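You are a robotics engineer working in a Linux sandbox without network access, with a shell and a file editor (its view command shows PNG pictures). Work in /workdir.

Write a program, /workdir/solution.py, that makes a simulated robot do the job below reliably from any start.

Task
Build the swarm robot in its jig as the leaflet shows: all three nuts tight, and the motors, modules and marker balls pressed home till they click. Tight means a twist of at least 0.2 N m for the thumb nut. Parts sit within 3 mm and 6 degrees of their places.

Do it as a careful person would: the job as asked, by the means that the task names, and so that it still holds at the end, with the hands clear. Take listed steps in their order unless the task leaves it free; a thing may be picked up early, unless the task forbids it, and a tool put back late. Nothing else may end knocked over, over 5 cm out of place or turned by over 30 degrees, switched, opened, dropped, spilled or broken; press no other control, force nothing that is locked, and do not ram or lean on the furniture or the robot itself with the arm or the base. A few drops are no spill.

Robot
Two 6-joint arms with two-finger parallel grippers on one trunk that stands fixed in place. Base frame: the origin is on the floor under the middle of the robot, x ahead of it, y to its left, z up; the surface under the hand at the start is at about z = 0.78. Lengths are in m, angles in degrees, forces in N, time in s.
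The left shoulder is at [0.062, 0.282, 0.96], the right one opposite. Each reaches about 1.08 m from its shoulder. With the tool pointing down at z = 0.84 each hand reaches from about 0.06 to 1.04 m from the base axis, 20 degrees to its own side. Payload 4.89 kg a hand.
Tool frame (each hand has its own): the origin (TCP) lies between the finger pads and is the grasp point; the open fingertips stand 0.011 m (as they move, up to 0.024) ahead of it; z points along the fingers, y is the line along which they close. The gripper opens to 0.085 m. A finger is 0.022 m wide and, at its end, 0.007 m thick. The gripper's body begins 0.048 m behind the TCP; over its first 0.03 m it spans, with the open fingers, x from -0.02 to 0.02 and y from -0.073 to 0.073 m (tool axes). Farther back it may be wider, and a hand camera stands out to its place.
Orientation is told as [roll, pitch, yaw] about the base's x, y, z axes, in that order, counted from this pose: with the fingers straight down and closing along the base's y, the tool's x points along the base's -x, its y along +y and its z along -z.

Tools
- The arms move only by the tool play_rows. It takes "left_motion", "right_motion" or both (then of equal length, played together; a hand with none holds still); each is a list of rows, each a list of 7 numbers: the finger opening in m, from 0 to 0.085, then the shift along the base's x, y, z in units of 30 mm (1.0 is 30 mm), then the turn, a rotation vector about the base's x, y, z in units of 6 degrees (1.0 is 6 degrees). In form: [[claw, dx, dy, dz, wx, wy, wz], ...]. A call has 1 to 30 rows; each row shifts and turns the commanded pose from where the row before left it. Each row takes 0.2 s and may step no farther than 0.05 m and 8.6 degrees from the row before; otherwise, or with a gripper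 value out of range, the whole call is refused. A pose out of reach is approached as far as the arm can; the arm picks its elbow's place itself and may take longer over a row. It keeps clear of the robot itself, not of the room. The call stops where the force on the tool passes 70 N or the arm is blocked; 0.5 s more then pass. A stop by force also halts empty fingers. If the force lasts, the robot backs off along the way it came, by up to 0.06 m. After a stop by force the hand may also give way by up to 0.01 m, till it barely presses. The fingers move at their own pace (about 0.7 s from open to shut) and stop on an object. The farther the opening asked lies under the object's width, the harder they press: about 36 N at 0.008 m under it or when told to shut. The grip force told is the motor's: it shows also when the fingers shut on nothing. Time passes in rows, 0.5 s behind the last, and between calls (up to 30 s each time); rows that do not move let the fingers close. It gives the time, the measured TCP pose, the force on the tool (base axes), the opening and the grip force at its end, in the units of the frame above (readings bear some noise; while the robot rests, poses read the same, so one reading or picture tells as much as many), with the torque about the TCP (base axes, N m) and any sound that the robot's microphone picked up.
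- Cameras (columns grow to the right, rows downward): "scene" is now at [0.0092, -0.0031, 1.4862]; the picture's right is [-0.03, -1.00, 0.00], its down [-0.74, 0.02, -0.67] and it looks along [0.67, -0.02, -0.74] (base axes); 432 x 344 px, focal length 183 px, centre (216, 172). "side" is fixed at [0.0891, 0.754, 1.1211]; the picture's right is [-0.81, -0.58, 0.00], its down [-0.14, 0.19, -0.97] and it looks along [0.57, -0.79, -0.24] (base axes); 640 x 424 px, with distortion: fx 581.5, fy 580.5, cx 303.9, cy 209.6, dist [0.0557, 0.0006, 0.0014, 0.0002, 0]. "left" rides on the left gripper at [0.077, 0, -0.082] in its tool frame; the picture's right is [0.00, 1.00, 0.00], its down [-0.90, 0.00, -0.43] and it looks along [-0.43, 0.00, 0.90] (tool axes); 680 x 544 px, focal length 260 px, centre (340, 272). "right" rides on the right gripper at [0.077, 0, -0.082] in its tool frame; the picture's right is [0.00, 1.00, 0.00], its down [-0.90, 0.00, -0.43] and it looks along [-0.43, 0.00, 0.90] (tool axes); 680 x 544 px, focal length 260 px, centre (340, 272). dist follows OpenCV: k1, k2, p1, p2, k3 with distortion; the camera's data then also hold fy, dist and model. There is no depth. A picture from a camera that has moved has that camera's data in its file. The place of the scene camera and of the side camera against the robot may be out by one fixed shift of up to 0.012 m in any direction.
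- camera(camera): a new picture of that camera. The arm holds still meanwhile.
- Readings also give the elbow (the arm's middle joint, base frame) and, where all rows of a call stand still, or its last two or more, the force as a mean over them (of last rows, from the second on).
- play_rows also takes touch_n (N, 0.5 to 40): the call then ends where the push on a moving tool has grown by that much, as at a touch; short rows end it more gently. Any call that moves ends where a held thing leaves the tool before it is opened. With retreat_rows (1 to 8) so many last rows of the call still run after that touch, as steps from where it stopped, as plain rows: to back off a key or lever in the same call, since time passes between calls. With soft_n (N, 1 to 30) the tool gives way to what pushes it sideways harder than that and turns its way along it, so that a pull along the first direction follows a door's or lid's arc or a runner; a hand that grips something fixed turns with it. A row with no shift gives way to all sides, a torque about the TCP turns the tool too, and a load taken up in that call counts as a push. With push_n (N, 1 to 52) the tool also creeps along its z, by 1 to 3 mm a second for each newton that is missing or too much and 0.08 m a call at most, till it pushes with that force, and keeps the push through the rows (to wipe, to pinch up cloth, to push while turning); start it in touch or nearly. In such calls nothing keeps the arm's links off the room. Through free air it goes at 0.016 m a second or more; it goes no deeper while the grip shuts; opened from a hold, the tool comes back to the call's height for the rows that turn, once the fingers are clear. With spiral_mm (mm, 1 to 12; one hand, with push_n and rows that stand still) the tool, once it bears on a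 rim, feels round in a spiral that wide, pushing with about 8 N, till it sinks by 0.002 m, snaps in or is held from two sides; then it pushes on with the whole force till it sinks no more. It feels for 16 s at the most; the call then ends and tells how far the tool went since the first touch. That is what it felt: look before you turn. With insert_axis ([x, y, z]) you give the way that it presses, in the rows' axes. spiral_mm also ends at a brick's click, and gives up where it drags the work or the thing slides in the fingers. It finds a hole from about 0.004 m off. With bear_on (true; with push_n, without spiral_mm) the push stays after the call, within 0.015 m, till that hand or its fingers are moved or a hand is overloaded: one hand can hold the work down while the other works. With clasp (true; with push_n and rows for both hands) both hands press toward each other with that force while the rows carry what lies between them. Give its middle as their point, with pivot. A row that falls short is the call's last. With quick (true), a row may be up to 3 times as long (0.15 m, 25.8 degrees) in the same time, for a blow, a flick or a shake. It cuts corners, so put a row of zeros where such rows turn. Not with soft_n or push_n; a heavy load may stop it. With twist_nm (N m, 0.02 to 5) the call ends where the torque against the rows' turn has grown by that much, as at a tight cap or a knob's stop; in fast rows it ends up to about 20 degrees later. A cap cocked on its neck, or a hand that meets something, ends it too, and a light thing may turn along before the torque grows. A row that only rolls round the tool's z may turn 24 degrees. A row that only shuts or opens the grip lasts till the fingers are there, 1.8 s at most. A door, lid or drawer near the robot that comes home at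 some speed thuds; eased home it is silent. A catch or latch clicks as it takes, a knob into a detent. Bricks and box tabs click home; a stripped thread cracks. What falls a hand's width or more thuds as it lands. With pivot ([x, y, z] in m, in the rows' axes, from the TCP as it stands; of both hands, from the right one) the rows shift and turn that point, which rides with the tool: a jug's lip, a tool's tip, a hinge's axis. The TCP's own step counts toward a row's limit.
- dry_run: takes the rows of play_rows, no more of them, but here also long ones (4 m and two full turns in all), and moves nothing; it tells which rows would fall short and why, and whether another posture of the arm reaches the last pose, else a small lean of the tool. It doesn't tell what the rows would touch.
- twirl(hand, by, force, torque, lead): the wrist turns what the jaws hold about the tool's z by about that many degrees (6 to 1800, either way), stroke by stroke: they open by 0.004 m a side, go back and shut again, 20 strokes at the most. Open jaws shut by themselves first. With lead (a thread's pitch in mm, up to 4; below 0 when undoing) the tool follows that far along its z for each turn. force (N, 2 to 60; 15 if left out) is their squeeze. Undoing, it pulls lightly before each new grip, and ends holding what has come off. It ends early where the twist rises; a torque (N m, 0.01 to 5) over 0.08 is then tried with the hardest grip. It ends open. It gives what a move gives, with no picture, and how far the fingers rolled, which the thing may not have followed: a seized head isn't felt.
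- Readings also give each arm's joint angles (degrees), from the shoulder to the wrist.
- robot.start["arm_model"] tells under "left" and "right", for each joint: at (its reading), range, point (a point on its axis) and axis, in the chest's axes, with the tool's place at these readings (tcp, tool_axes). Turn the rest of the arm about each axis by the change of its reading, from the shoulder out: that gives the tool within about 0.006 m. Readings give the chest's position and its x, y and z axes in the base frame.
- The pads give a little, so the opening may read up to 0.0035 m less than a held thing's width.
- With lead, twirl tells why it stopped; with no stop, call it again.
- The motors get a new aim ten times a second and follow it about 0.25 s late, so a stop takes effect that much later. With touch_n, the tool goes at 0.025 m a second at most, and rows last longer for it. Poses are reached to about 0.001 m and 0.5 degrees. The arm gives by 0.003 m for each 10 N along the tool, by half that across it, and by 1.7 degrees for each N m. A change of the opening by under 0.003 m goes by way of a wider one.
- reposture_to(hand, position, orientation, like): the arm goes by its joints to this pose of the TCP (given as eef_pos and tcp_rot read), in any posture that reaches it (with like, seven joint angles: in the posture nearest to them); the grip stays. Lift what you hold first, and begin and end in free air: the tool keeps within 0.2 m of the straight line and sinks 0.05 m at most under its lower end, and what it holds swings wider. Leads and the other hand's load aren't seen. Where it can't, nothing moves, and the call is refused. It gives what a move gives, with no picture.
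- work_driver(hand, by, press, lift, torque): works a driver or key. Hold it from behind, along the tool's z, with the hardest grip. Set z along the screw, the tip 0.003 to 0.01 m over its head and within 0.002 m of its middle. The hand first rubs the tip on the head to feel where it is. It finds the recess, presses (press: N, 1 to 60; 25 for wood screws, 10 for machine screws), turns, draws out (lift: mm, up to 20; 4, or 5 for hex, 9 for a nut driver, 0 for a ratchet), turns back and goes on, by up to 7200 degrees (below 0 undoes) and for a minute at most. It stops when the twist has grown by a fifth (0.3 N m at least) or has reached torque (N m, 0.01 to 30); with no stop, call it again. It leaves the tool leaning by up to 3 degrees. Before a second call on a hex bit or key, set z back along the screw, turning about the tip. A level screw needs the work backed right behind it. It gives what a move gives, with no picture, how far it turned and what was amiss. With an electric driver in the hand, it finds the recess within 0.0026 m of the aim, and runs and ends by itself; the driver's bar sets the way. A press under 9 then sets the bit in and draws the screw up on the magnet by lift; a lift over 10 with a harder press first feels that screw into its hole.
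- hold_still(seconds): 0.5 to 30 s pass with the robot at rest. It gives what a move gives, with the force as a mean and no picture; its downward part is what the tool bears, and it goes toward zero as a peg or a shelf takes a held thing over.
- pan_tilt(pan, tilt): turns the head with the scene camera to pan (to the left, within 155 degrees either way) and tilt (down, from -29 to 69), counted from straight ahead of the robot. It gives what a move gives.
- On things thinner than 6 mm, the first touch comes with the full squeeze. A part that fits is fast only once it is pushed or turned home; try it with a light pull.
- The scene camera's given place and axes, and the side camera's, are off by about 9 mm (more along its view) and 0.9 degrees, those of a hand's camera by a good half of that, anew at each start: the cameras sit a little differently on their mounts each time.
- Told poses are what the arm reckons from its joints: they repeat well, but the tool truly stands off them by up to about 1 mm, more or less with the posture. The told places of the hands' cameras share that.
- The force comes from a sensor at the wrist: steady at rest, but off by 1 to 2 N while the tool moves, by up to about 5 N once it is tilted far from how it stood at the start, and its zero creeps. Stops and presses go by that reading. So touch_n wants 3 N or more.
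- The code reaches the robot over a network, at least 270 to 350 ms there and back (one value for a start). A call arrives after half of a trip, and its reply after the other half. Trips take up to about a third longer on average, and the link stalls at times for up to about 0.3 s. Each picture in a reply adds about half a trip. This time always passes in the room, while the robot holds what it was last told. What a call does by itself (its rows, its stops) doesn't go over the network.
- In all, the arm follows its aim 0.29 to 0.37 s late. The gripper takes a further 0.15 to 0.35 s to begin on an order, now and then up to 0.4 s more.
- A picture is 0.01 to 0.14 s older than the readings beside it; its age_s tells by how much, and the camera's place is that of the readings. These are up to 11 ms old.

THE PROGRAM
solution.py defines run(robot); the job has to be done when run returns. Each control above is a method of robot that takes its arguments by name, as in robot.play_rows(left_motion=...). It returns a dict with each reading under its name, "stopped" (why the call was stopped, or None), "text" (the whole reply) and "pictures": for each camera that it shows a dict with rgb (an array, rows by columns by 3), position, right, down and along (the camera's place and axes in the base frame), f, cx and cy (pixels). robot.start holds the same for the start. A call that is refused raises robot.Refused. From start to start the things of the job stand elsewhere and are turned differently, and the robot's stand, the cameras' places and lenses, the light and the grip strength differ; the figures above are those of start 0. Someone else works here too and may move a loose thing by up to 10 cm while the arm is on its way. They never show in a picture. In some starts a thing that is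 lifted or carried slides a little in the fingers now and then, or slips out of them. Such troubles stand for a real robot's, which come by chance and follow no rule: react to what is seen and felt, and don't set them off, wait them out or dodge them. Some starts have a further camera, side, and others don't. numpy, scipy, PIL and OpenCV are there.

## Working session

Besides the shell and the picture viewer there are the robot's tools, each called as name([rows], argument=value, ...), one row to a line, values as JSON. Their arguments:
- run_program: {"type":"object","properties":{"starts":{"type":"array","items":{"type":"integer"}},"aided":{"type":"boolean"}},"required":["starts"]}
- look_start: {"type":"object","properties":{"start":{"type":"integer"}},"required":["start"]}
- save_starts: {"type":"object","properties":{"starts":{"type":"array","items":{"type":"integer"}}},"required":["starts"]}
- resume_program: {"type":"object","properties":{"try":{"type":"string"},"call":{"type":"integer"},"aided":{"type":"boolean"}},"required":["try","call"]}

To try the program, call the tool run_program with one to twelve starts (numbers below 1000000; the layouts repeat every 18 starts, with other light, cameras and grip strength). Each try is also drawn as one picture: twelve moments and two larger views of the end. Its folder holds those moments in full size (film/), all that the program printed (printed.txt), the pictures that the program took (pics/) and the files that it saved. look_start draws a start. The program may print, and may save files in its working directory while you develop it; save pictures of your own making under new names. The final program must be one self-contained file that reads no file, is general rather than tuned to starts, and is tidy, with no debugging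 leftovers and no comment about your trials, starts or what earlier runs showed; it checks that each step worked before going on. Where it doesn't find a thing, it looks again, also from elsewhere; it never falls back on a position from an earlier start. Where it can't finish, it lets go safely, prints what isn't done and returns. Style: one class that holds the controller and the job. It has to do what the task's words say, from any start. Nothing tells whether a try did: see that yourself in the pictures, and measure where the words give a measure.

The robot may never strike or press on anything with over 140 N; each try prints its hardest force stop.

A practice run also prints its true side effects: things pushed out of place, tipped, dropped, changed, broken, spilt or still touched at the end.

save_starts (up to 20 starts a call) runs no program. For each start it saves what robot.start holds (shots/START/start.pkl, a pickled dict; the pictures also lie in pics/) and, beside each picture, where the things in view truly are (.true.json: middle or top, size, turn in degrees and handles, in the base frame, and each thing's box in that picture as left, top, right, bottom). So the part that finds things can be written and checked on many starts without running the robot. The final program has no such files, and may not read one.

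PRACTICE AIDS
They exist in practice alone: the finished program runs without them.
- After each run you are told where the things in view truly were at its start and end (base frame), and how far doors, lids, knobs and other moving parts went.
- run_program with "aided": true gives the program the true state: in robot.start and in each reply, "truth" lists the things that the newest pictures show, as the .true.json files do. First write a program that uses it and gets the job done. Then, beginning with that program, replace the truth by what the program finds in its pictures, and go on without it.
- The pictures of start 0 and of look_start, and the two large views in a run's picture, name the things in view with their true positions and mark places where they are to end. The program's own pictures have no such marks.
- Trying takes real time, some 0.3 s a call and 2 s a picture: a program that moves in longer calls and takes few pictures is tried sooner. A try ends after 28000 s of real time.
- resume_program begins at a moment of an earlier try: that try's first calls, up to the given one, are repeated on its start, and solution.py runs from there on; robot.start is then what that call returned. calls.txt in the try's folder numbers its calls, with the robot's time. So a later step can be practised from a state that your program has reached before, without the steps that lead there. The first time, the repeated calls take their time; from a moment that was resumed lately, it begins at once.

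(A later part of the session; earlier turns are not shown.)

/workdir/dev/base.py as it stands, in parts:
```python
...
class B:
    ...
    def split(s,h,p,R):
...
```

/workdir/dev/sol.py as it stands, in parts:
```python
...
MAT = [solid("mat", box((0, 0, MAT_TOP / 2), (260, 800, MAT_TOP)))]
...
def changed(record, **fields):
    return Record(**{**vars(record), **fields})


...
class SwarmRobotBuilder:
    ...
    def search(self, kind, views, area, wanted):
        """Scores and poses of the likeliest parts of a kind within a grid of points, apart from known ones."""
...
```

run_program(starts=[0,4,5,9,12,13,14,15,20], aided=true)

```text
start 0: the program ran to its end; ended at 1002 s after 537 calls; force stops 0; side effects: none; picture: runs/011_start0/film.png
truly, at the start (base frame, m): battery pack middle [0.685, 0.324, 0.8], turned -166.0 degrees; spacer middle [0.833, 0.124, 0.787], turned -90.0 degrees; spacer middle [0.788, 0.052, 0.807], turned -62.0 degrees; spacer middle [0.802, 0.261, 0.807], turned -138.0 degrees; circuit board middle [0.68, -0.205, 0.82], turned -90.0 degrees; gear motor middle [0.541, 0.307, 0.801], turned -165.0 degrees; gear motor middle [0.565, -0.392, 0.806], turned 110.0 degrees; thumb nut middle [0.526, 0.108, 0.787], turned -78.0 degrees; thumb nut middle [0.52, -0.046, 0.787], turned -125.0 degrees; thumb nut middle [0.646, 0.418, 0.787], turned 120.0 degrees; radio module middle [0.54, 0.178, 0.794], turned 73.0 degrees; sensor module middle [0.779, -0.438, 0.794], turned -168.0 degrees; marker ball middle [0.642, -0.357, 0.802], turned 110.0 degrees; marker ball middle [0.666, -0.434, 0.789], turned 175.0 degrees; marker ball middle [0.789, -0.095, 0.802], turned 114.0 degrees; robot chassis middle [0.68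, -0.02, 0.823], turned -90.0 degrees
truly, at the end (base frame, m): battery pack middle [0.71, -0.003, 0.817], turned -90.0 degrees; spacer middle [0.739, -0.053, 0.823], turned -58.0 degrees; spacer middle [0.74, 0.047, 0.823], turned -35.0 degrees; spacer middle [0.616, -0.003, 0.823], turned -164.0 degrees; circuit board middle [0.677, -0.003, 0.862], turned -91.0 degrees; gear motor middle [0.655, 0.044, 0.816], turned -90.0 degrees; gear motor middle [0.655, -0.05, 0.816], turned -90.0 degrees; thumb nut middle [0.725, 0.011, 0.85], turned -136.0 degrees; thumb nut middle [0.739, -0.053, 0.856], turned -81.0 degrees; thumb nut middle [0.615, -0.003, 0.856], turned 48.0 degrees; radio module middle [0.678, 0.039, 0.86], turned 90.0 degrees; sensor module middle [0.747, -0.106, 0.795], turned 139.0 degrees; marker ball middle [0.639, -0.341, 0.802], turned 110.0 degrees; marker ball middle [0.666, -0.434, 0.789], turned 175.0 degrees; marker ball middle [0.786, -0.08, 0.802], turned 114.0 degrees; robot chassis middle [0.677, -0.003, 0.823], turned -90.0 degrees
Trying the blue motor again: it sits in its cradle but does not click this side up.
Trying the blue motor again: it is not where it was.
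Trying the sensor module again: it is not where it was.
Trying the sensor module again: no hand can get at it.
Trying the sensor module again: no hand can get at it.
Trying the sensor module again: no hand can get at it.
Trying the sensor module again: no hand can get at it.
Trying the sensor module again: no hand can get at it.
Trying the sensor module again: no hand can get at it.
Trying the sensor module again: no hand can get at it.
Trying the sensor module again: no hand can get at it.
dev limit

start 4: the program ran to its end; ended at 1579 s after 901 calls; force stops 0; side effects: none; picture: runs/011_start4/film.png
truly, at the start (base frame, m): battery pack middle [0.588, 0.358, 0.8], turned -145.0 degrees; spacer middle [0.564, 0.292, 0.807], turned -138.0 degrees; spacer middle [0.728, 0.144, 0.807], turned 147.0 degrees; spacer middle [0.806, -0.062, 0.807], turned 42.0 degrees; circuit board middle [0.68, -0.205, 0.82], turned -90.0 degrees; gear motor middle [0.537, 0.142, 0.801], turned 148.0 degrees; gear motor middle [0.688, -0.337, 0.805], turned -142.0 degrees; thumb nut middle [0.552, -0.041, 0.796], turned -24.0 degrees; thumb nut middle [0.722, 0.244, 0.796], turned 145.0 degrees; thumb nut middle [0.802, 0.114, 0.796], turned -142.0 degrees; radio module middle [0.776, 0.411, 0.792], turned -21.0 degrees; sensor module middle [0.521, -0.124, 0.794], turned 173.0 degrees; marker ball middle [0.577, -0.277, 0.802], turned 149.0 degrees; marker ball middle [0.804, -0.128, 0.802], turned 180.0 degrees; marker ball middle [0.618, -0.483, 0.793], turned -34.0 degrees; robot chassis middle [0.68, -0.02, 0.823], turned -90.0 degrees
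truly, at the end (base frame, m): battery pack middle [0.712, -0.019, 0.817], turned -91.0 degrees; spacer middle [0.618, -0.019, 0.823], turned -175.0 degrees; spacer middle [0.742, -0.07, 0.823], turned 117.0 degrees; spacer middle [0.742, 0.031, 0.823], turned 53.0 degrees; circuit board middle [0.68, -0.019, 0.862], turned -90.0 degrees; gear motor middle [0.658, 0.027, 0.816], turned -90.0 degrees; gear motor middle [0.658, -0.067, 0.816], turned -90.0 degrees; thumb nut middle [0.742, -0.069, 0.856], turned 22.0 degrees; thumb nut middle [0.618, -0.02, 0.856], turned 92.0 degrees; thumb nut middle [0.742, 0.031, 0.856], turned 162.0 degrees; radio module middle [0.68, 0.023, 0.859], turned 90.0 degrees; sensor module middle [0.681, -0.061, 0.859], turned -90.0 degrees; marker ball middle [0.748, -0.019, 0.883], turned 160.0 degrees; marker ball middle [0.776, 0.004, 0.798], turned 18.0 degrees; marker ball middle [0.618, 0.033, 0.877], turned 16.0 degrees
Trying the marker ball again: it is not where it was.
Trying the marker ball again: it is no longer where it was.
Trying the marker ball again: it is not where it was.
Stopping: no marker ball was found.
Not done: marker ball.

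start 5: the program ran to its end; ended at 1275 s after 664 calls; force stops 0; side effects: none; picture: runs/011_start5/film.png
truly, at the start (base frame, m): battery pack middle [0.639, 0.506, 0.796], turned 61.0 degrees; spacer middle [0.852, 0.165, 0.807], turned -130.0 degrees; spacer middle [0.857, 0.061, 0.807], turned 142.0 degrees; spacer middle [0.617, 0.103, 0.807], turned -88.0 degrees; circuit board middle [0.73, -0.105, 0.82], turned -90.0 degrees; gear motor middle [0.669, 0.376, 0.805], turned 6.0 degrees; gear motor middle [0.838, -0.334, 0.801], turned 119.0 degrees; thumb nut middle [0.578, 0.326, 0.787], turned -59.0 degrees; thumb nut middle [0.591, 0.276, 0.789], turned -169.0 degrees; thumb nut middle [0.73, 0.425, 0.796], turned 47.0 degrees; radio module middle [0.72, 0.511, 0.794], turned -177.0 degrees; sensor module middle [0.58, -0.333, 0.794], turned 81.0 degrees; marker ball middle [0.584, 0.02, 0.793], turned 86.0 degrees; marker ball middle [0.586, -0.04, 0.789], turned -74.0 degrees; marker ball middle [0.632, -0.376, 0.793], turned -55.0 degrees; robot chassis middle [0.73, 0.08, 0.823], turned -90.0 degrees
truly, at the end (base frame, m): battery pack middle [0.763, 0.08, 0.817], turned -90.0 degrees; spacer middle [0.793, 0.13, 0.823], turned -104.0 degrees; spacer middle [0.793, 0.029, 0.823], turned 139.0 degrees; spacer middle [0.668, 0.08, 0.823], turned -87.0 degrees; circuit board middle [0.732, 0.079, 0.862], turned -90.0 degrees; gear motor middle [0.709, 0.126, 0.816], turned -89.0 degrees; gear motor middle [0.709, 0.032, 0.816], turned -90.0 degrees; thumb nut middle [0.793, 0.029, 0.856], turned -76.0 degrees; thumb nut middle [0.793, 0.129, 0.856], turned 173.0 degrees; thumb nut middle [0.669, 0.079, 0.856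], turned -28.0 degrees; radio module middle [0.732, 0.121, 0.86], turned 90.0 degrees; sensor module middle [0.732, 0.037, 0.859], turned 90.0 degrees; marker ball middle [0.8, 0.079, 0.883], turned -83.0 degrees; marker ball middle [0.586, -0.04, 0.789], turned -74.0 degrees; marker ball middle [0.632, -0.376, 0.793], turned -55.0 degrees; robot kit board middle [0.73, 0.079, 0.793], turned -90.0 degrees
Trying the red motor again: it sits in its cradle but does not click this side up.
Trying the red motor again: it is not where it was.
Trying the marker ball again: it is not where it was.
Trying the marker ball again: it is no longer where it was.
Trying the marker ball again: it is no longer where it was.
Trying the marker ball again: it is no longer where it was.
Trying the marker ball again: it is no longer where it was.
Trying the marker ball again: it is no longer where it was.
Trying the marker ball again: it is no longer where it was.
Trying the marker ball again: it is no longer where it was.
Trying the marker ball again: it is no longer where it was.
dev limit

start 9: the program ran to its end; ended at 974 s after 494 calls; force stops 0; side effects: none; picture: runs/011_start9/film.png
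truly, at the start (base frame, m): battery pack middle [0.653, 0.353, 0.8], turned 36.0 degrees; spacer middle [0.471, 0.187, 0.798], turned -101.0 degrees; spacer middle [0.581, 0.09, 0.807], turned -30.0 degrees; spacer middle [0.648, 0.442, 0.798], turned -162.0 degrees; circuit board middle [0.63, -0.205, 0.82], turned -90.0 degrees; gear motor middle [0.727, 0.14, 0.805], turned 109.0 degrees; gear motor middle [0.521, -0.4, 0.801], turned -81.0 degrees; thumb nut middle [0.488, 0.33, 0.789], turned 154.0 degrees; thumb nut middle [0.663, 0.097, 0.796], turned -43.0 degrees; thumb nut middle [0.491, 0.232, 0.791], turned 99.0 degrees; radio module middle [0.486, 0.059, 0.794], turned 69.0 degrees; sensor module middle [0.697, -0.445, 0.794], turned -10.0 degrees; marker ball middle [0.475, -0.178, 0.793], turned 94.0 degrees; marker ball middle [0.461, -0.408, 0.793], turned -38.0 degrees; marker ball middle [0.716, -0.304, 0.802], turned -141.0 degrees; robot chassis middle [0.63, -0.02, 0.823], turned -90.0 degrees
truly, at the end (base frame, m): battery pack middle [0.662, -0.019, 0.817], turned -90.0 degrees; spacer middle [0.692, -0.07, 0.823], turned -124.0 degrees; spacer middle [0.692, 0.03, 0.823], turned 79.0 degrees; spacer middle [0.568, -0.02, 0.823], turned 153.0 degrees; circuit board middle [0.63, -0.02, 0.862], turned -90.0 degrees; gear motor middle [0.608, 0.027, 0.816], turned -90.0 degrees; gear motor middle [0.608, -0.067, 0.816], turned -90.0 degrees; thumb nut middle [0.568, -0.02, 0.856], turned 84.0 degrees; thumb nut middle [0.692, 0.03, 0.856], turned -17.0 degrees; thumb nut middle [0.692, -0.07, 0.856], turned -63.0 degrees; radio module middle [0.63, 0.022, 0.86], turned 90.0 degrees; sensor module middle [0.63, -0.061, 0.859], turned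 90.0 degrees; marker ball middle [0.698, -0.02, 0.883], turned 128.0 degrees; marker ball middle [0.568, -0.071, 0.889], turned -11.0 degrees; marker ball middle [0.568, 0.033, 0.877], turned -102.0 degrees
The swarm robot is built.

start 12: the program ran to its end; ended at 944 s after 522 calls; force stops 0; side effects: none; picture: runs/011_start12/film.png
truly, at the start (base frame, m): battery pack middle [0.493, 0.116, 0.799], turned 117.0 degrees; spacer middle [0.49, 0.352, 0.798], turned 115.0 degrees; spacer middle [0.679, 0.361, 0.807], turned -149.0 degrees; spacer middle [0.529, -0.109, 0.807], turned -36.0 degrees; circuit board middle [0.63, -0.205, 0.82], turned -90.0 degrees; gear motor middle [0.665, 0.25, 0.805], turned 0.0 degrees; gear motor middle [0.492, -0.357, 0.801], turned -4.0 degrees; thumb nut middle [0.573, 0.1, 0.796], turned 120.0 degrees; thumb nut middle [0.531, 0.269, 0.796], turned 107.0 degrees; thumb nut middle [0.561, 0.393, 0.792], turned -174.0 degrees; radio module middle [0.742, 0.067, 0.803], turned 82.0 degrees; sensor module middle [0.514, -0.3, 0.803], turned -116.0 degrees; marker ball middle [0.684, -0.452, 0.793], turned 149.0 degrees; marker ball middle [0.496, -0.455, 0.793], turned -15.0 degrees; marker ball middle [0.586, -0.352, 0.802], turned -124.0 degrees; robot chassis middle [0.63, -0.02, 0.823], turned -90.0 degrees
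truly, at the end (base frame, m): battery pack middle [0.663, -0.02, 0.817], turned -91.0 degrees; spacer middle [0.569, -0.02, 0.823], turned 80.0 degrees; spacer middle [0.693, -0.07, 0.823], turned 172.0 degrees; spacer middle [0.693, 0.03, 0.823], turned -25.0 degrees; circuit board middle [0.631, -0.019, 0.862], turned -90.0 degrees; gear motor middle [0.609, 0.027, 0.816], turned -90.0 degrees; gear motor middle [0.608, -0.067, 0.816], turned -90.0 degrees; thumb nut middle [0.692, 0.03, 0.856], turned 119.0 degrees; thumb nut middle [0.692, -0.07, 0.856], turned 47.0 degrees; thumb nut middle [0.568, -0.02, 0.856], turned 9.0 degrees; radio module middle [0.631, 0.022, 0.859], turned 90.0 degrees; sensor module middle [0.63, -0.061, 0.859], turned -90.0 degrees; marker ball middle [0.568, -0.071, 0.889], turned -179.0 degrees; marker ball middle [0.569, 0.033, 0.877], turned 41.0 degrees; marker ball middle [0.699, -0.02, 0.883], turned -105.0 degrees
The swarm robot is built.

start 13: the program ran to its end; ended at 984 s after 496 calls; force stops 0; side effects: none; picture: runs/011_start13/film.png
truly, at the start (base frame, m): battery pack middle [0.691, 0.533, 0.791], turned -14.0 degrees; spacer middle [0.597, 0.525, 0.798], turned 130.0 degrees; spacer middle [0.465, 0.093, 0.807], turned 61.0 degrees; spacer middle [0.431, -0.017, 0.798], turned 65.0 degrees; circuit board middle [0.58, -0.105, 0.82], turned -90.0 degrees; gear motor middle [0.618, 0.342, 0.805], turned 89.0 degrees; gear motor middle [0.504, -0.361, 0.796], turned -69.0 degrees; thumb nut middle [0.621, 0.451, 0.796], turned -139.0 degrees; thumb nut middle [0.518, 0.228, 0.796], turned 12.0 degrees; thumb nut middle [0.551, 0.297, 0.796], turned 176.0 degrees; radio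 module middle [0.674, 0.22, 0.803], turned 42.0 degrees; sensor module middle [0.457, -0.284, 0.803], turned -113.0 degrees; marker ball middle [0.47, -0.01, 0.802], turned 26.0 degrees; marker ball middle [0.663, -0.211, 0.802], turned 101.0 degrees; marker ball middle [0.686, -0.17, 0.802], turned 127.0 degrees; robot chassis middle [0.58, 0.08, 0.823], turned -90.0 degrees
truly, at the end (base frame, m): battery pack middle [0.611, 0.08, 0.817], turned -90.0 degrees; spacer middle [0.518, 0.08, 0.823], turned 76.0 degrees; spacer middle [0.642, 0.13, 0.823], turned 98.0 degrees; spacer middle [0.642, 0.03, 0.823], turned 64.0 degrees; circuit board middle [0.579, 0.081, 0.862], turned -90.0 degrees; gear motor middle [0.558, 0.127, 0.816], turned -90.0 degrees; gear motor middle [0.558, 0.033, 0.816], turned -90.0 degrees; thumb nut middle [0.518, 0.08, 0.856], turned 155.0 degrees; thumb nut middle [0.642, 0.13, 0.856], turned -34.0 degrees; thumb nut middle [0.642, 0.03, 0.856], turned 120.0 degrees; radio module middle [0.579, 0.122, 0.859], turned -90.0 degrees; sensor module middle [0.579, 0.039, 0.859], turned -91.0 degrees; marker ball middle [0.647, 0.081, 0.883], turned 8.0 degrees; marker ball middle [0.517, 0.029, 0.889], turned 140.0 degrees; marker ball middle [0.517, 0.133, 0.877], turned 157.0 degrees
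Trying the thumb nut again: it is no longer where it was.
Trying the thumb nut again: it is not where it was.
The swarm robot is built.

start 14: the program ran to its end; ended at 867 s after 430 calls; force stops 0; side effects: none; picture: runs/011_start14/film.png
truly, at the start (base frame, m): battery pack middle [0.675, 0.417, 0.8], turned -7.0 degrees; spacer middle [0.544, 0.5, 0.787], turned -162.0 degrees; spacer middle [0.712, 0.468, 0.807], turned -140.0 degrees; spacer middle [0.524, 0.159, 0.798], turned -47.0 degrees; circuit board middle [0.68, -0.105, 0.82], turned -90.0 degrees; gear motor middle [0.544, 0.408, 0.801], turned 173.0 degrees; gear motor middle [0.549, -0.233, 0.801], turned -31.0 degrees; thumb nut middle [0.775, 0.35, 0.796], turned -94.0 degrees; thumb nut middle [0.659, 0.226, 0.796], turned 113.0 degrees; thumb nut middle [0.555, 0.323, 0.796], turned 178.0 degrees; radio module middle [0.645, 0.469, 0.803], turned -176.0 degrees; sensor module middle [0.694, -0.347, 0.786], turned -167.0 degrees; marker ball middle [0.809, -0.153, 0.802], turned -82.0 degrees; marker ball middle [0.659, -0.234, 0.802], turned 94.0 degrees; marker ball middle [0.525, 0.019, 0.793], turned 53.0 degrees; robot chassis middle [0.68, 0.08, 0.823], turned -90.0 degrees
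truly, at the end (base frame, m): battery pack middle [0.711, 0.079, 0.817], turned -90.0 degrees; spacer middle [0.617, 0.079, 0.823], turned -100.0 degrees; spacer middle [0.742, 0.029, 0.823], turned -173.0 degrees; spacer middle [0.742, 0.129, 0.823], turned -12.0 degrees; circuit board middle [0.68, 0.079, 0.862], turned -90.0 degrees; gear motor middle [0.658, 0.126, 0.816], turned -90.0 degrees; gear motor middle [0.658, 0.032, 0.816], turned -90.0 degrees; thumb nut middle [0.742, 0.029, 0.856], turned -127.0 degrees; thumb nut middle [0.742, 0.129, 0.856], turned 96.0 degrees; thumb nut middle [0.618, 0.079, 0.856], turned 107.0 degrees; radio module middle [0.681, 0.121, 0.859], turned 89.0 degrees; sensor module middle [0.694, -0.347, 0.786], turned -167.0 degrees; marker ball middle [0.809, -0.153, 0.802], turned -82.0 degrees; marker ball middle [0.659, -0.234, 0.802], turned 93.0 degrees; marker ball middle [0.525, 0.019, 0.793], turned 53.0 degrees
Trying the blue motor again: it is no longer where it was.
Trying the sensor module again: the right arm was stopped (out of reach).
Trying the sensor module again: the right arm was stopped (out of reach).
Trying the sensor module again: the right arm was stopped (out of reach).
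Trying the sensor module again: the right arm was stopped (out of reach).
Trying the sensor module again: the right arm was stopped (out of reach).
Trying the sensor module again: the right arm was stopped (out of reach).
Trying the sensor module again: the right arm was stopped (out of reach).
Trying the sensor module again: the right arm was stopped (out of reach).
Trying the sensor module again: the right arm was stopped (out of reach).
Trying the sensor module again: the right arm was stopped (out of reach).
dev limit

start 15: the program ran to its end; ended at 216 s after 128 calls; force stops 0; side effects: none; picture: runs/011_start15/film.png
truly, at the start (base frame, m): battery pack middle [0.527, 0.314, 0.791], turned -83.0 degrees; spacer middle [0.748, 0.529, 0.807], turned -170.0 degrees; spacer middle [0.683, 0.233, 0.807], turned -100.0 degrees; spacer middle [0.689, 0.317, 0.807], turned -105.0 degrees; circuit board middle [0.68, -0.055, 0.82], turned -90.0 degrees; gear motor middle [0.723, 0.415, 0.805], turned -158.0 degrees; gear motor middle [0.775, -0.309, 0.796], turned -129.0 degrees; thumb nut middle [0.644, 0.442, 0.796], turned -80.0 degrees; thumb nut middle [0.605, 0.228, 0.796], turned 27.0 degrees; thumb nut middle [0.541, 0.239, 0.79], turned 81.0 degrees; radio module middle [0.658, 0.562, 0.794], turned -54.0 degrees; sensor module middle [0.523, -0.109, 0.786], turned -83.0 degrees; marker ball middle [0.561, -0.25, 0.802], turned -168.0 degrees; marker ball middle [0.632, -0.324, 0.793], turned -68.0 degrees; marker ball middle [0.803, -0.167, 0.802], turned 27.0 degrees; robot chassis middle [0.68, 0.13, 0.823], turned -90.0 degrees
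truly, at the end (base frame, m): battery pack middle [0.527, 0.314, 0.791], turned -83.0 degrees; spacer middle [0.748, 0.529, 0.807], turned -170.0 degrees; spacer middle [0.683, 0.233, 0.807], turned -100.0 degrees; spacer middle [0.689, 0.317, 0.807], turned -105.0 degrees; circuit board middle [0.68, -0.055, 0.82], turned -90.0 degrees; gear motor middle [0.659, 0.177, 0.816], turned -89.0 degrees; gear motor middle [0.775, -0.309, 0.796], turned -129.0 degrees; thumb nut middle [0.644, 0.442, 0.796], turned -80.0 degrees; thumb nut middle [0.605, 0.228, 0.796], turned 27.0 degrees; thumb nut middle [0.541, 0.239, 0.79], turned 81.0 degrees; radio module middle [0.658, 0.562, 0.794], turned -54.0 degrees; sensor module middle [0.523, -0.109, 0.786], turned -83.0 degrees; marker ball middle [0.561, -0.25, 0.802], turned -168.0 degrees; marker ball middle [0.632, -0.324, 0.793], turned -68.0 degrees; marker ball middle [0.803, -0.167, 0.802], turned 27.0 degrees; robot leaflet middle [0.965, 0.068, 0.913], turned -81.0 degrees
Trying the blue motor again: no viewpoint is within reach.
Trying the blue motor again: no viewpoint is within reach.
Trying the blue motor again: no viewpoint is within reach.
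Trying the blue motor again: no viewpoint is within reach.
Trying the blue motor again: no viewpoint is within reach.
Trying the blue motor again: no viewpoint is within reach.
Trying the blue motor again: no viewpoint is within reach.
Trying the blue motor again: no viewpoint is within reach.
Trying the blue motor again: no viewpoint is within reach.
Trying the blue motor again: no viewpoint is within reach.
Trying the blue motor again: no viewpoint is within reach.
dev limit

start 20: the program ran to its end; ended at 1032 s after 545 calls; force stops 0; side effects: none; picture: runs/011_start20/film.png
truly, at the start (base frame, m): battery pack middle [0.689, 0.449, 0.8], turned -170.0 degrees; spacer middle [0.79, 0.217, 0.807], turned 177.0 degrees; spacer middle [0.525, -0.01, 0.787], turned 90.0 degrees; spacer middle [0.778, 0.26, 0.807], turned 13.0 degrees; circuit board middle [0.68, -0.105, 0.82], turned -90.0 degrees; gear motor middle [0.736, 0.354, 0.805], turned -159.0 degrees; gear motor middle [0.789, -0.316, 0.801], turned -83.0 degrees; thumb nut middle [0.541, 0.071, 0.791], turned 96.0 degrees; thumb nut middle [0.528, 0.262, 0.787], turned 146.0 degrees; thumb nut middle [0.802, 0.118, 0.796], turned -152.0 degrees; radio module middle [0.762, 0.219, 0.803], turned 87.0 degrees; sensor module middle [0.716, -0.35, 0.792], turned 10.0 degrees; marker ball middle [0.67, -0.25, 0.802], turned -151.0 degrees; marker ball middle [0.599, -0.353, 0.793], turned -1.0 degrees; marker ball middle [0.723, -0.251, 0.802], turned 56.0 degrees; robot chassis middle [0.68, 0.08, 0.823], turned -90.0 degrees
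truly, at the end (base frame, m): battery pack middle [0.71, 0.127, 0.817], turned -89.0 degrees; spacer middle [0.738, 0.177, 0.823], turned -163.0 degrees; spacer middle [0.74, 0.078, 0.823], turned -50.0 degrees; spacer middle [0.616, 0.125, 0.823], turned -21.0 degrees; circuit board middle [0.678, 0.125, 0.862], turned -89.0 degrees; gear motor middle [0.654, 0.173, 0.816], turned -89.0 degrees; gear motor middle [0.656, 0.079, 0.816], turned -89.0 degrees; thumb nut middle [0.74, 0.077, 0.856], turned -104.0 degrees; thumb nut middle [0.615, 0.125, 0.856], turned 85.0 degrees; thumb nut middle [0.738, 0.177, 0.856], turned -158.0 degrees; radio module middle [0.677, 0.167, 0.859], turned 91.0 degrees; sensor module middle [0.678, 0.084, 0.86], turned 91.0 degrees; marker ball middle [0.672, -0.205, 0.802], turned -150.0 degrees; marker ball middle [0.599, -0.353, 0.793], turned -1.0 degrees; marker ball middle [0.857, 0.179, 0.789], turned -112.0 degrees; robot chassis middle [0.677, 0.126, 0.823], turned -89.0 degrees
Trying the battery again: it slipped out of the fingers.
Trying the battery again: it is not where it was.
Trying the battery again: it slipped out of the fingers.
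Trying the battery again: it is not where it was.
Trying the sensor module again: the fingers did not close on it.
Trying the sensor module again: it is not where it was.
Traceback (most recent call last):
  File "solution.py", line 1448, in run
    try: b.build()
         ~~~~~~~^^
  File "solution.py", line 1383, in build
    self.carry_out(to_do[0])
    ~~~~~~~~~~~~~~^^^^^^^^^^
  File "solution.py", line 1347, in carry_out
    if not self.locate(part, views):
           ~~~~~~~~~~~^^^^^^^^^^^^^
  File "solution.py", line 1044, in locate
    self.note("locate", score, part=changed(part, pose=pose))  #DEV
    ~~~~~~~~~^^^^^^^^^^^^^^^^^^^^^^^^^^^^^^^^^^^^^^^^^^^^^^^^
  File "solution.py", line 1436, in note
    n,o=TN[part.kind.name]; c=place(part.pose,o); T=R.truth or []
                              ~~~~~^^^^^^^^^^^^^
  File "solution.py", line 44, in place
    return np.asarray(points, float) @ pose[:3, :3].T + pose[:3, 3]
                                       ~~~~^^^^^^^^
TypeError: 'NoneType' object is not subscriptable
```

```bash
cd /workdir/runs; tail -qn1 011*/log.txt
cat > ../dev/lg.sh <<'E'
#!/bin/bash
# lg.sh run from to [m]
if [ -n "$4" ]; then awk -v a=$2 -v b=$3 '$1>=a && $1<=b' /workdir/runs/$1/moves.txt | sed "s/play_rows //; s/_motion//; s/'//g; s/the force on the tool changed.*/touch/; s/; the commanded pose.*//" | cut -c1-${5:-230}; else awk -v a=$2 -v b=$3 '$1>=a && $1<=b' /workdir/runs/$1/log.txt | grep -v "lined up" | uniq | cut -c1-125; fi
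E
chmod +x ../dev/lg.sh; grep -n "STEP\|SETBACK" 011_start0/log.txt | cut -d: -f2 | cut -c1-40 | head -18 | tr '\n' ';'; echo; grep "refit" 011_start0/log.txt | awk '{a=$3; gsub(/\(/,"",a); if (a*a+$4*$4>2) print}' ; ../dev/lg.sh 011_start0 112 135;  ../dev/lg.sh 011_start0 340 490 | grep -v "height\|gripped\|neighbour" | head -70
```

```text
537 END t=1001 real=781 cpu=70 mem=204
522 END t=944 real=786 cpu=73 mem=205
496 END t=983 real=776 cpu=54 mem=205
430 END t=866 real=676 cpu=53 mem=205
128 END t=215 real=228 cpu=28 mem=204
545 END t=1031 real=816 cpu=69 mem=205
901 END t=1579 real=1206 cpu=136 mem=220
664 END t=1274 real=939 cpu=77 mem=204
494 END t=973 real=780 cpu=71 mem=205
84 STEP red motor t=165 cpu=37;110 STEP blue motor t=213 cpu=39;129 SETBACK it sits in its cradle but do;164 SETBACK it is not where it was;190 STEP battery t=368 cpu=45;215 STEP spacer t=415 cpu=45;241 STEP spacer t=464 cpu=49;288 STEP spacer t=557 cpu=54;314 STEP circuit board t=609 cpu=57;341 STEP thumb nut t=658 cpu=58;367 STEP thumb nut t=707 cpu=60;394 STEP thumb nut t=757 cpu=61;420 STEP radio module t=806 cpu=62;448 STEP sensor module t=860 cpu=63;475 SETBACK it is not where it was;488 SETBACK no hand can get at it;495 SETBACK no hand can get at it;502 SETBACK no hand can get at it;
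475 refit (-3.9 -1.1 0.1 -0.6) err (0.5 -18.5 -0.6) tilt 0/0
117 locate 0.62 blue motor at (-114.9 -371.5 24.4) err (0.1 0.0 -1.3) tilt 13/94
117 plan right cost 5.73 3.16 lean 13 roll -51 spread 16 0
119 last look 0.57 (-0.2 -0.1 -0.0) err (-0.1 -0.0 -1.3) tilt 13/94
122 gripped 20.00 (0.5 0.2 0.2)
126 in hand 0.40 (-0.0 -0.1 -0.0 -0.0 -0.0 0.0) err (-0.0 -0.3 -0.6) tilt 0/90
126 refit (0.5 0.7 -0.0 -0.3) err (0.3 0.7 -0.9) tilt 0/0
127 height 10.10 
129 height -0.20 
129 SETBACK it sits in its cradle but does not click this side up
132 in hand 0.53 (-0.1 -0.0 -0.2 -0.0 -0.1 0.0) err (0.1 -0.7 -0.7) tilt 12/90
134 set down (0.5 -0.5 -0.9)
341 refit (0.4 0.1 0.9 0.0) err (-0.0 -0.0 -0.1) tilt 0/0
341 inspect [0.69 0.26] (-0.7 0.2 -0.3) 0.19 err (0.4 0.2 -0.5) tilt 0/0
341 STEP thumb nut t=658 cpu=58
348 locate 0.60 thumb nut at (-153.4 129.2 7.6) err (-0.5 0.1 -0.7) tilt 0/0
348 plan left cost 2.46 0.00 lean 0 roll 19 spread 16 105
350 last look 0.57 (-0.0 0.0 0.0) err (-0.5 0.1 -0.7) tilt 0/0
357 in hand 0.40 (0.1 0.0 0.1 0.0 0.0 -0.0) err (0.3 0.2 -0.9) tilt 0/1
357 refit (-0.5 0.0 -0.7 0.1) err (-0.1 0.2 -1.3) tilt 0/0
367 refit (-0.2 0.1 0.2 -0.0) err (-0.4 0.3 -1.0) tilt 0/0
367 refit (-0.1 -0.5 -0.1 -0.0) err (0.2 -0.4 -0.8) tilt 0/0
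367 inspect [0.17 0.52] (-0.1 0.3 6.0) 0.09 err (-0.0 0.0 -0.3) tilt 0/0
367 STEP thumb nut t=707 cpu=60
374 locate 0.64 thumb nut at (-159.1 -25.1 8.3) err (0.3 -0.2 -0.0) tilt 0/0
374 plan right cost 2.30 0.00 lean 0 roll -11 spread 16 225
376 last look 0.69 (-0.2 -0.2 -0.0) err (0.0 -0.4 -0.0) tilt 0/0
383 in hand 0.40 (-0.0 -0.0 -0.0 -0.0 0.0 0.0) err (-0.2 -0.3 0.5) tilt 0/0
383 refit (0.4 0.0 0.3 0.1) err (0.0 0.3 -0.8) tilt 0/0
394 refit (0.8 -0.9 0.1 -0.5) err (-0.1 -0.6 -0.7) tilt 0/0
394 refit (-0.0 0.4 -0.1 0.2) err (0.4 -0.9 -0.5) tilt 0/0
394 inspect [0.13 0.60] (-0.6 0.3 6.3) 0.08 err (-0.3 -0.6 0.3) tilt 0/0
394 STEP thumb nut t=757 cpu=61
401 locate 0.57 thumb nut at (-32.2 438.6 7.6) err (0.0 -0.2 -0.7) tilt 0/0
401 plan left cost 1.77 0.00 lean 0 roll -2 spread 16 285
403 last look 0.49 (-0.2 -0.1 0.0) err (-0.1 -0.3 -0.6) tilt 0/0
410 in hand 0.37 (0.0 -0.0 0.0 0.0 0.0 -0.0) err (-0.4 -0.4 -0.1) tilt 0/1
410 refit (-0.5 0.4 -0.1 -0.0) err (-0.6 -0.2 -0.8) tilt 0/0
420 refit (0.2 -0.2 -0.6 -0.1) err (-0.4 -0.4 -1.3) tilt 0/0
420 refit (-0.2 0.0 0.6 0.3) err (-0.1 -0.7 -0.6) tilt 0/0
420 inspect [0.18 0.58] (-0.5 0.3 5.7) 0.08 err (-0.6 -0.4 -0.3) tilt 0/0
420 STEP radio module t=806 cpu=62
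426 locate 0.41 radio module at (-138.8 198.5 15.4) err (-0.0 -0.5 -1.4) tilt 0/0
426 plan right cost 7.97 4.50 lean 0 roll 32 spread 16 0
429 last look 0.51 (0.4 0.7 0.0) err (0.4 0.1 -1.4) tilt 0/0
436 in hand 0.35 (0.1 -0.0 0.1 0.0 -0.0 -0.0) err (0.1 1.1 -1.8) tilt 0/0
436 refit (0.6 0.1 0.5 0.0) err (0.2 -0.4 -0.8) tilt 0/0
448 refit (0.3 0.2 0.2 -0.0) err (0.4 -0.2 -0.7) tilt 0/0
448 refit (-0.5 -0.2 0.2 -0.0) err (0.2 -0.6 0.3) tilt 0/0
448 inspect [0.58 0.23] (0.2 -0.6 0.6) 0.22 err (0.5 -0.8 -0.8) tilt 0/1
448 STEP sensor module t=860 cpu=63
454 locate 0.67 sensor module at (98.7 -418.1 16.4) err (0.0 -0.6 -0.4) tilt 0/0
454 plan right cost 2.92 0.00 lean 0 roll 25 spread 16 0
456 last look 0.53 (-0.1 0.1 -0.0) err (-0.1 -0.5 -0.4) tilt 0/0
463 in hand 0.10 (0.1 -0.0 0.0 0.0 0.0 -0.0) err (0.5 0.2 1.5) tilt 1/1
463 refit (-0.0 -0.2 -0.0 0.0) err (3.4 -16.3 -0.7) tilt 0/0
475 refit (-3.9 -1.1 0.1 -0.6) err (0.5 -18.5 -0.6) tilt 0/0
475 refit (0.6 0.3 0.5 0.1) err (0.9 -18.5 0.8) tilt 0/0
475 inspect [0.11 0.09] (-0.7 0.7 0.7) 0.15 err (-70.5 43.3 64.5) tilt 0/90
475 locate 0.10 sensor module at (15.0 -44.8 83.9) err (-52.6 40.5 66.1) tilt 0/90
475 stock 0.64 sensor module at (65.9 -88.3 14.8) err (0.4 -0.7 -0.1) tilt 87/90
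475 SETBACK it is not where it was
482 locate 0.59 sensor module at (65.7 -88.4 15.3) err (0.2 -0.8 0.3) tilt 87/90
488 locate 0.48 marker ball at (107.0 -59.4 25.4) err (0.4 0.1 0.1) tilt 0/0
488 SETBACK no hand can get at it
```

```bash
cd /workdir/runs
../dev/lg.sh 011_start0 459 467 m 150; echo; L=../dev/lg.sh; F="grep -v height\|gripped\|refit"; n=$(grep -m1 SETBACK 011_start4/log.txt | cut -d' ' -f1); $L 011_start4 $((n-40)) 905 | grep -v "gripped\|refit\|doubtful" | head -40; grep -c doubtful 011_start4/log.txt; echo; n=$(grep -m3 SETBACK 011_start5/log.txt | tail -1| cut -d' ' -f1); $L 011_start5 $((n-30)) $((n+50)) | $F | head -24; echo; $L 011_start14 380 415 | tail -22 | head -8; grep -m1 "out of reach" 011_start14/moves.txt | cut -c1-400; echo; $L 011_start20 478 545 | $F
```

```text
459 881.0 {right: 3} [0.7788, -0.4381, 0.8159] [-0.1, 0.0, 12.4] F [0.6, -0.3, 0.5] Tz 0.01 g 0.0133 27.0 
460 882.6 {right: 3} [0.7787, -0.438, 0.8271] [-0.1, 0.0, 12.4] F [0.4, 0.1, -0.3] Tz -0.02 g 0.0133 26.6 
461 883.8 {right: 1} [0.7784, -0.4382, 0.8449] [-0.1, 0.0, 12.4] F [0.5, 0.0, 0.0] Tz -0.02 g 0.0133 26.2 
462 890.0 {right: 26} [0.6817, -0.0673, 0.8862] [0.5, 1.1, 89.8] F [1.4, -12.8, 4.0] Tz 0.0 g 0.0127 26.6 
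464 891.9 {right: 2} [0.6814, -0.0633, 0.8909] [-0.1, 0.6, 90.3] F [0.7, -13.2, 2.9] Tz -0.01 g 0.0127 26.8 
465 893.6 {right: 7, touch_n: 4} [0.6813, -0.0646, 0.8882] [0.0, 1.1, 90.4] F [0.4, -4.6, 0.0] Tz -0.01 g 0.0127 26.7 {stopped: "stopped in row 4 (rig
466 895.5 {right: 5, push_n: 26} [0.6817, -0.067, 0.8768] [-0.1, 1.4, 90.3] F [-3.6, -14.5, 15.0] Tz 0.02 g 0.0127 26.6 
467 898.6 {right: 3} [0.6818, -0.0667, 0.8786] [-0.3, 1.3, 90.4] F [0.6, 0.0, 0.4] Tz 0.0 g 0.0229 0.0 

598 SETBACK it is not where it was
606 locate 0.54 marker ball at (-103.0 -256.3 25.7) err (0.6 -0.2 0.6) tilt 0/0
606 plan right cost 2.40 0.00 lean 0 roll 4 spread 16 15
608 last look 0.52 (-0.3 0.1 -0.0) err (0.3 -0.1 0.6) tilt 0/0
615 in hand 0.36 (-0.1 -0.0 -0.1 0.0 -0.0 0.0) err (0.4 -0.5 0.0) tilt 1/1
616 height 8.07 
617 height 0.67 snap
626 inspect [0.44 0.23] (-0.1 -0.0 0.9) 0.14 err (0.1 -0.2 0.5) tilt 0/0
626 STEP marker ball t=1131 cpu=83
632 locate 0.63 marker ball at (-62.3 -462.2 16.7) err (1.1 0.1 0.5) tilt 0/0
632 plan right cost 1.65 0.00 lean 0 roll -6 spread 16 90
634 last look 0.11 (0.6 0.2 0.0) err (30.7 53.2 0.5) tilt 0/0
634 SETBACK it is no longer where it was
641 locate 0.04 marker ball at (-53.8 -448.1 10.8) err (38.5 70.6 -2.5) tilt 80/0
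641 stock 0.68 marker ball at (-92.2 -515.7 17.1) err (0.4 -0.5 1.0) tilt 0/0
762 SETBACK it is not where it was
770 locate 0.58 marker ball at (-92.1 -515.7 16.7) err (0.4 -0.6 0.5) tilt 0/0
770 plan right cost 1.62 0.00 lean 0 roll 3 spread 16 180
772 last look 0.67 (-0.1 0.0 -0.0) err (0.3 -0.6 0.5) tilt 0/0
780 in hand 0.39 (0.0 0.0 0.0 -0.0 -0.0 -0.0) err (1.2 -0.5 -0.2) tilt 0/0
781 height 10.01 
782 height -1.19 snap
791 inspect [0.51 0.20] (-0.1 -0.1 0.7) 0.14 err (1.0 0.2 0.2) tilt 0/0
791 STEP marker ball t=1401 cpu=115
901 END t=1579 real=1206 cpu=136 mem=220
4

470 inspect [0.60 0.27] (0.2 0.3 0.1) 0.13 err (-0.3 -0.1 -0.2) tilt 0/0
470 STEP marker ball t=881 cpu=50
477 locate 0.58 marker ball at (-144.9 -60.5 16.9) err (1.2 -0.8 0.6) tilt 0/0
477 plan left cost 7.49 4.50 lean 0 roll 6 spread 16 330
479 last look 0.39 (-0.2 -0.0 -0.0) err (0.9 -0.8 0.6) tilt 0/0
486 in hand 0.19 (-0.0 -0.0 -0.0 0.0 0.0 0.0) err (2.6 -0.8 -0.5) tilt 1/23
498 inspect [0.06 0.05] (-0.2 0.3 0.5) 0.17 err (26.4 3.3 31.1) tilt 0/80
498 locate 0.05 marker ball at (71.0 -0.9 103.5) err (27.6 2.7 28.2) tilt 9/80
498 stock 0.53 marker ball at (41.6 -4.7 72.8) err (1.0 -0.5 0.4) tilt 80/80
498 SETBACK it is not where it was
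504 locate 0.41 marker ball at (41.3 -4.7 72.7) err (0.8 -0.6 0.3) tilt 80/80
504 plan left cost 147.39 96.08 lean 20 roll 25 spread 16 DETOUR (-48.0 120.0 25.5)
506 last look 0.18 (-0.3 0.6 -0.0) err (0.5 -0.0 0.3) tilt 80/80
506 SETBACK it is no longer where it was
513 locate 0.45 marker ball at (41.0 -4.5 72.9) err (-6.3 -1.0 0.1) tilt 75/80
513 plan left cost 115.29 57.27 lean 15 roll -165 spread 16 DETOUR (48.0 120.0 25.5)
515 last look 0.09 (0.2 -0.3 -0.0) err (-6.1 -1.3 0.1) tilt 75/80
515 SETBACK it is no longer where it was
522 locate 0.45 marker ball at (41.2 -4.7 72.8) err (0.7 -0.5 0.3) tilt 80/80
522 plan right cost 153.66 73.58 lean 20 roll -17 spread 16 DETOUR (-84.0 -168.0 25.5)
525 last look 0.09 (-0.9 0.4 -0.0) err (-0.2 -0.1 0.3) tilt 80/80
525 SETBACK it is no longer where it was
533 locate 0.41 marker ball at (41.3 -4.6 72.7) err (0.8 -0.4 0.2) tilt 80/80
533 plan left cost 164.93 73.58 lean 20 roll 28 spread 16 DETOUR (-48.0 120.0 25.5)

380 last look 0.49 (-0.2 0.1 -0.0) err (0.3 -0.2 -0.7) tilt 0/0
383 gripped 13.20 (-0.4 0.0 0.3)
387 in hand 0.31 (0.0 0.0 -0.0 -0.0 0.0 0.0) err (-0.4 -0.4 -0.9) tilt 0/0
387 refit (-0.3 0.4 -0.1 -0.1) err (0.3 -0.3 -0.6) tilt 0/0
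388 height 10.37 
390 height -1.03 snap
399 refit (1.0 0.2 -0.0 0.2) err (0.3 -0.0 -0.6) tilt 0/0
399 refit (0.2 -0.6 -0.9 -0.0) err (0.7 -0.2 0.4) tilt 0/0
403 801.5 play_rows {'right_motion': 18} [0.4102, -0.3466, 0.907] [-0.3, -31.7, -5.2] F [-0.8, -2.7, 1.9] Tz 0.22 g 0.0852 0.0 {'right hand out of reach, approached as far as the arm can': "row 11 (row 11: the arm would meet the robot's body; short by 0.033 m and 2.0 degrees)"}

481 in hand 0.10 (0.1 0.0 0.1 -0.0 0.0 0.0) err (0.3 0.4 -0.2) tilt 0/0
483 set down (0.2 -0.0 0.3)
493 locate 0.60 sensor module at (-84.4 -216.5 25.5) err (0.1 -0.0 -1.1) tilt 0/0
493 plan right cost 2.76 0.00 lean 0 roll 14 spread 16 0
496 last look 0.33 (0.4 -0.1 0.0) err (0.6 -0.1 -1.1) tilt 0/0
503 in hand 0.12 (-0.0 -0.0 -0.1 0.0 0.0 -0.0) err (0.1 -0.3 -1.4) tilt 0/0
516 inspect [0.54 0.24] (0.1 0.3 0.5) 0.21 err (0.3 -0.3 -1.6) tilt 0/1
516 STEP marker ball t=970 cpu=68
522 locate 0.58 marker ball at (43.4 -331.2 25.8) err (0.0 -0.6 -0.3) tilt 0/0
522 plan right cost 4.62 0.00 lean 0 roll -10 spread 16 120
525 last look 0.17 (-0.9 0.3 -0.0) err (-0.9 -0.3 -0.3) tilt 0/0
532 in hand 0.17 (0.0 -0.0 0.0 -0.0 0.0 0.0) err (1.9 2.8 -0.4) tilt 1/44
545 inspect [0.04 0.03] (0.3 -0.0 -0.1) 0.22 err (-109.9 -98.7 92.1) tilt 0/80
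545 CRASH Traceback (most recent call last):
545 END t=1031 real=816 cpu=69 mem=205
```

```bash
cd /workdir/runs; cat > ../dev/bumps.py <<'E'
import sys,re,glob,numpy as np
for f in sorted(glob.glob(f'/workdir/runs/{sys.argv[1]}*/moves.txt')):
    out=[]
    for l in open(f):
        if 'play_rows' in l and 'push_n' not in l:
            F=eval(re.search(r'F (\[.*?\])',l).group(1))
            if np.linalg.norm(F)>5.5: out.append(l.split()[0]+str(F).replace(' ',''))
    if out: print(f.split('/')[-2],*out[:8])
E
python3 ../dev/bumps.py 011; ../dev/lg.sh 011_start0 434 443 m 130;  ../dev/lg.sh 011_start0 455 458 m 130; echo; ../dev/lg.sh 011_start20 524 536 m 130; echo; ../dev/lg.sh 011_start5 478 489 m 130; ../dev/lg.sh 011_start4 445 480 | grep -v refit | tail -12
```

```text
011_start0 255[5.4,2.8,0.3] 256[4.8,2.7,0.6] 258[5.4,2.8,0.0] 259[5.1,2.3,1.1] 260[5.1,2.9,0.0] 261[5.4,2.5,-0.3] 262[5.0,2.7,-0.2] 462[1.4,-12.8,4.0]
011_start20 531[1.4,-14.3,8.9] 533[3.1,-12.9,8.1]
011_start4 456[2.5,-5.9,2.1] 458[0.5,-5.8,0.0]
011_start9 455[2.0,-6.0,1.6]
434 835.1 {right: 2} [0.5404, 0.1776, 0.8581] [-0.1, 0.1, 73.1] F [1.2, -0.3, -0.4] Tz -0.01 g 0.0133 25.8 
435 839.5 {right: 17} [0.6808, 0.0218, 0.8968] [-0.7, 0.1, 90.1] F [0.7, 0.2, 0.5] Tz 0.0 g 0.0133 25.5 
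437 841.5 {right: 2} [0.6806, 0.0207, 0.8917] [-0.2, 0.1, 90.6] F [0.5, -0.4, 0.3] Tz 0.0 g 0.0133 25.9 
438 843.7 {right: 7, touch_n: 4} [0.6809, 0.0208, 0.8865] [-0.2, 0.1, 90.6] F [0.8, -0.4, 1.0] Tz 0.0 g 0.0127 25.3 {stopped: "sto
439 845.7 {right: 5, push_n: 26} [0.6811, 0.0225, 0.8812] [-0.5, 0.0, 90.7] F [-3.0, 1.1, 23.0] Tz -0.01 g 0.0127 26.1 {heard: sna
440 848.5 {right: 3} [0.6811, 0.0221, 0.8819] [-0.5, 0.0, 90.7] F [1.0, 0.0, 0.0] Tz -0.01 g 0.0229 0.1 
441 850.2 {right: 3} [0.6809, 0.021, 0.8933] [-0.1, 0.5, 90.2] F [0.9, -0.4, -0.2] Tz -0.02 g 0.0229 0.1 
442 851.4 {right: 1} [0.6809, 0.021, 0.896] [0.0, 0.5, 90.2] F [0.3, -0.2, 0.3] Tz -0.02 g 0.0229 0.1 
443 854.4 {right: 10} [0.6769, 0.1194, 0.9321] [0.3, -10.0, 25.0] F [0.6, -0.5, 0.6] Tz -0.01 g 0.0853 0.0 
455 874.1 {right: 8} [0.7782, -0.4399, 0.8286] [0.5, 0.3, 12.0] F [0.7, 0.0, 0.7] Tz 0.0 g 0.0291 0.1 
457 876.4 {right: 3} [0.7787, -0.4382, 0.8382] [-0.1, -0.1, 12.4] F [0.8, -0.6, 0.3] Tz -0.02 g 0.0291 0.2 
458 878.8 {right: 7, touch_n: 4} [0.7789, -0.4381, 0.8159] [-0.1, 0.0, 12.4] F [0.5, -0.2, 0.7] Tz 0.01 g 0.0291 0.0 

524 990.5 {right: 16} [0.7228, -0.2511, 0.8363] [0.4, 0.4, -6.3] F [-0.2, -0.2, 1.2] Tz -0.02 g 0.0348 0.0 
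526 992.5 {right: 3} [0.7231, -0.2514, 0.8444] [-0.1, -0.2, -6.8] F [0.1, -0.3, -0.3] Tz -0.02 g 0.0348 0.0 
527 994.9 {right: 7, touch_n: 4} [0.7231, -0.2515, 0.8227] [-0.1, -0.2, -6.8] F [-0.1, -0.5, 0.8] Tz -0.01 g 0.0348 0.0 
528 997.0 {right: 3} [0.7231, -0.2515, 0.8226] [-0.1, -0.2, -6.8] F [0.0, -0.6, 0.5] Tz -0.02 g 0.0185 24.5 
529 998.6 {right: 3} [0.7229, -0.2514, 0.8346] [-0.1, -0.2, -6.8] F [0.0, -0.8, 0.0] Tz -0.03 g 0.0185 25.0 
530 999.8 {right: 1} [0.7232, -0.2515, 0.8401] [-0.1, -0.2, -6.8] F [-0.5, -0.4, 0.3] Tz -0.01 g 0.0185 24.9 
531 1005.6 {right: 24} [0.752, 0.0741, 0.9107] [-0.8, 0.4, 29.5] F [1.4, -14.3, 8.9] Tz 0.1 g 0.0185 25.2 
533 1007.4 {right: 2} [0.7498, 0.0804, 0.912] [0.4, -0.3, 29.7] F [3.1, -12.9, 8.1] Tz 0.09 g 0.0185 25.3 
534 1009.0 {right: 7, touch_n: 4} [0.7494, 0.0798, 0.9099] [0.3, -0.1, 29.8] F [0.1, -0.3, 0.1] Tz -0.02 g 0.0185 25.8 {stopped: "
535 1011.0 {right: 5, push_n: 26} [0.7518, 0.0789, 0.8958] [-0.1, -0.7, 29.8] F [3.1, -1.1, 18.5] Tz 0.02 g 0.0185 24.4 
536 1013.8 {right: 3} [0.7518, 0.0792, 0.8959] [-0.1, -0.6, 29.8] F [-0.2, -0.2, 0.7] Tz -0.02 g 0.028 0.1 

478 899.0 {left: 7} [0.5855, 0.0185, 0.8313] [-0.4, 0.0, -20.3] F [0.1, 0.1, -0.1] Tz 0.01 g 0.0353 0.1 
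480 900.9 {left: 2} [0.5849, 0.0198, 0.8372] [0.1, 0.2, -20.3] F [0.4, -0.3, -0.4] Tz -0.01 g 0.0353 0.1 
481 903.3 {left: 7, touch_n: 4} [0.5851, 0.0194, 0.816] [0.1, 0.2, -20.3] F [0.6, -0.4, 0.9] Tz 0.02 g 0.0353 0.0 
482 905.2 {left: 3} [0.5851, 0.0194, 0.8159] [0.1, 0.2, -20.3] F [0.6, -0.4, 0.7] Tz 0.02 g 0.0187 14.7 
483 906.8 {left: 3} [0.5847, 0.0193, 0.8276] [0.1, 0.2, -20.3] F [-0.2, -0.2, -0.5] Tz -0.01 g 0.0187 14.5 
484 908.0 {left: 1} [0.5846, 0.0194, 0.8431] [0.1, 0.2, -20.3] F [0.0, -0.4, 0.1] Tz -0.03 g 0.0187 15.0 
485 912.7 {left: 19} [0.7991, 0.0796, 0.9105] [-0.6, 0.4, -15.6] F [-2.6, -0.9, 1.8] Tz 0.02 g 0.0187 14.6 
487 914.6 {left: 2} [0.8012, 0.0793, 0.9141] [0.1, 0.0, -15.1] F [-0.4, -0.1, -0.4] Tz 0.0 g 0.0187 14.7 
488 916.2 {left: 7, touch_n: 4} [0.8009, 0.0791, 0.9131] [0.1, 0.0, -15.1] F [0.0, -0.1, 1.4] Tz -0.01 g 0.0187 14.0 {stopped: "st
489 918.2 {left: 5, push_n: 26} [0.8014, 0.0792, 0.8998] [0.1, -0.1, -15.1] F [-1.9, 0.3, 9.9] Tz 0.02 g 0.0184 14.6 
448 locate 0.58 marker ball at (124.6 -108.2 25.9) err (0.6 -0.3 0.7) tilt 0/0
448 plan right cost 3.57 0.00 lean 0 roll -13 spread 16 75
450 last look 0.67 (-0.3 -0.0 -0.0) err (0.3 -0.3 0.7) tilt 0/0
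453 gripped 18.60 (-0.3 0.2 0.3)
457 in hand 0.45 (0.0 0.0 0.0 -0.0 -0.0 0.0) err (0.3 0.2 0.8) tilt 1/0
458 height 9.55 
460 height -0.24 
469 inspect [0.04 0.04] (-0.3 0.3 5.3) 0.15 err (-28.7 -21.9 89.9) tilt 0/80
469 locate 0.10 marker ball at (86.4 -17.3 28.2) err (-7.1 -43.3 9.9) tilt 80/80
```

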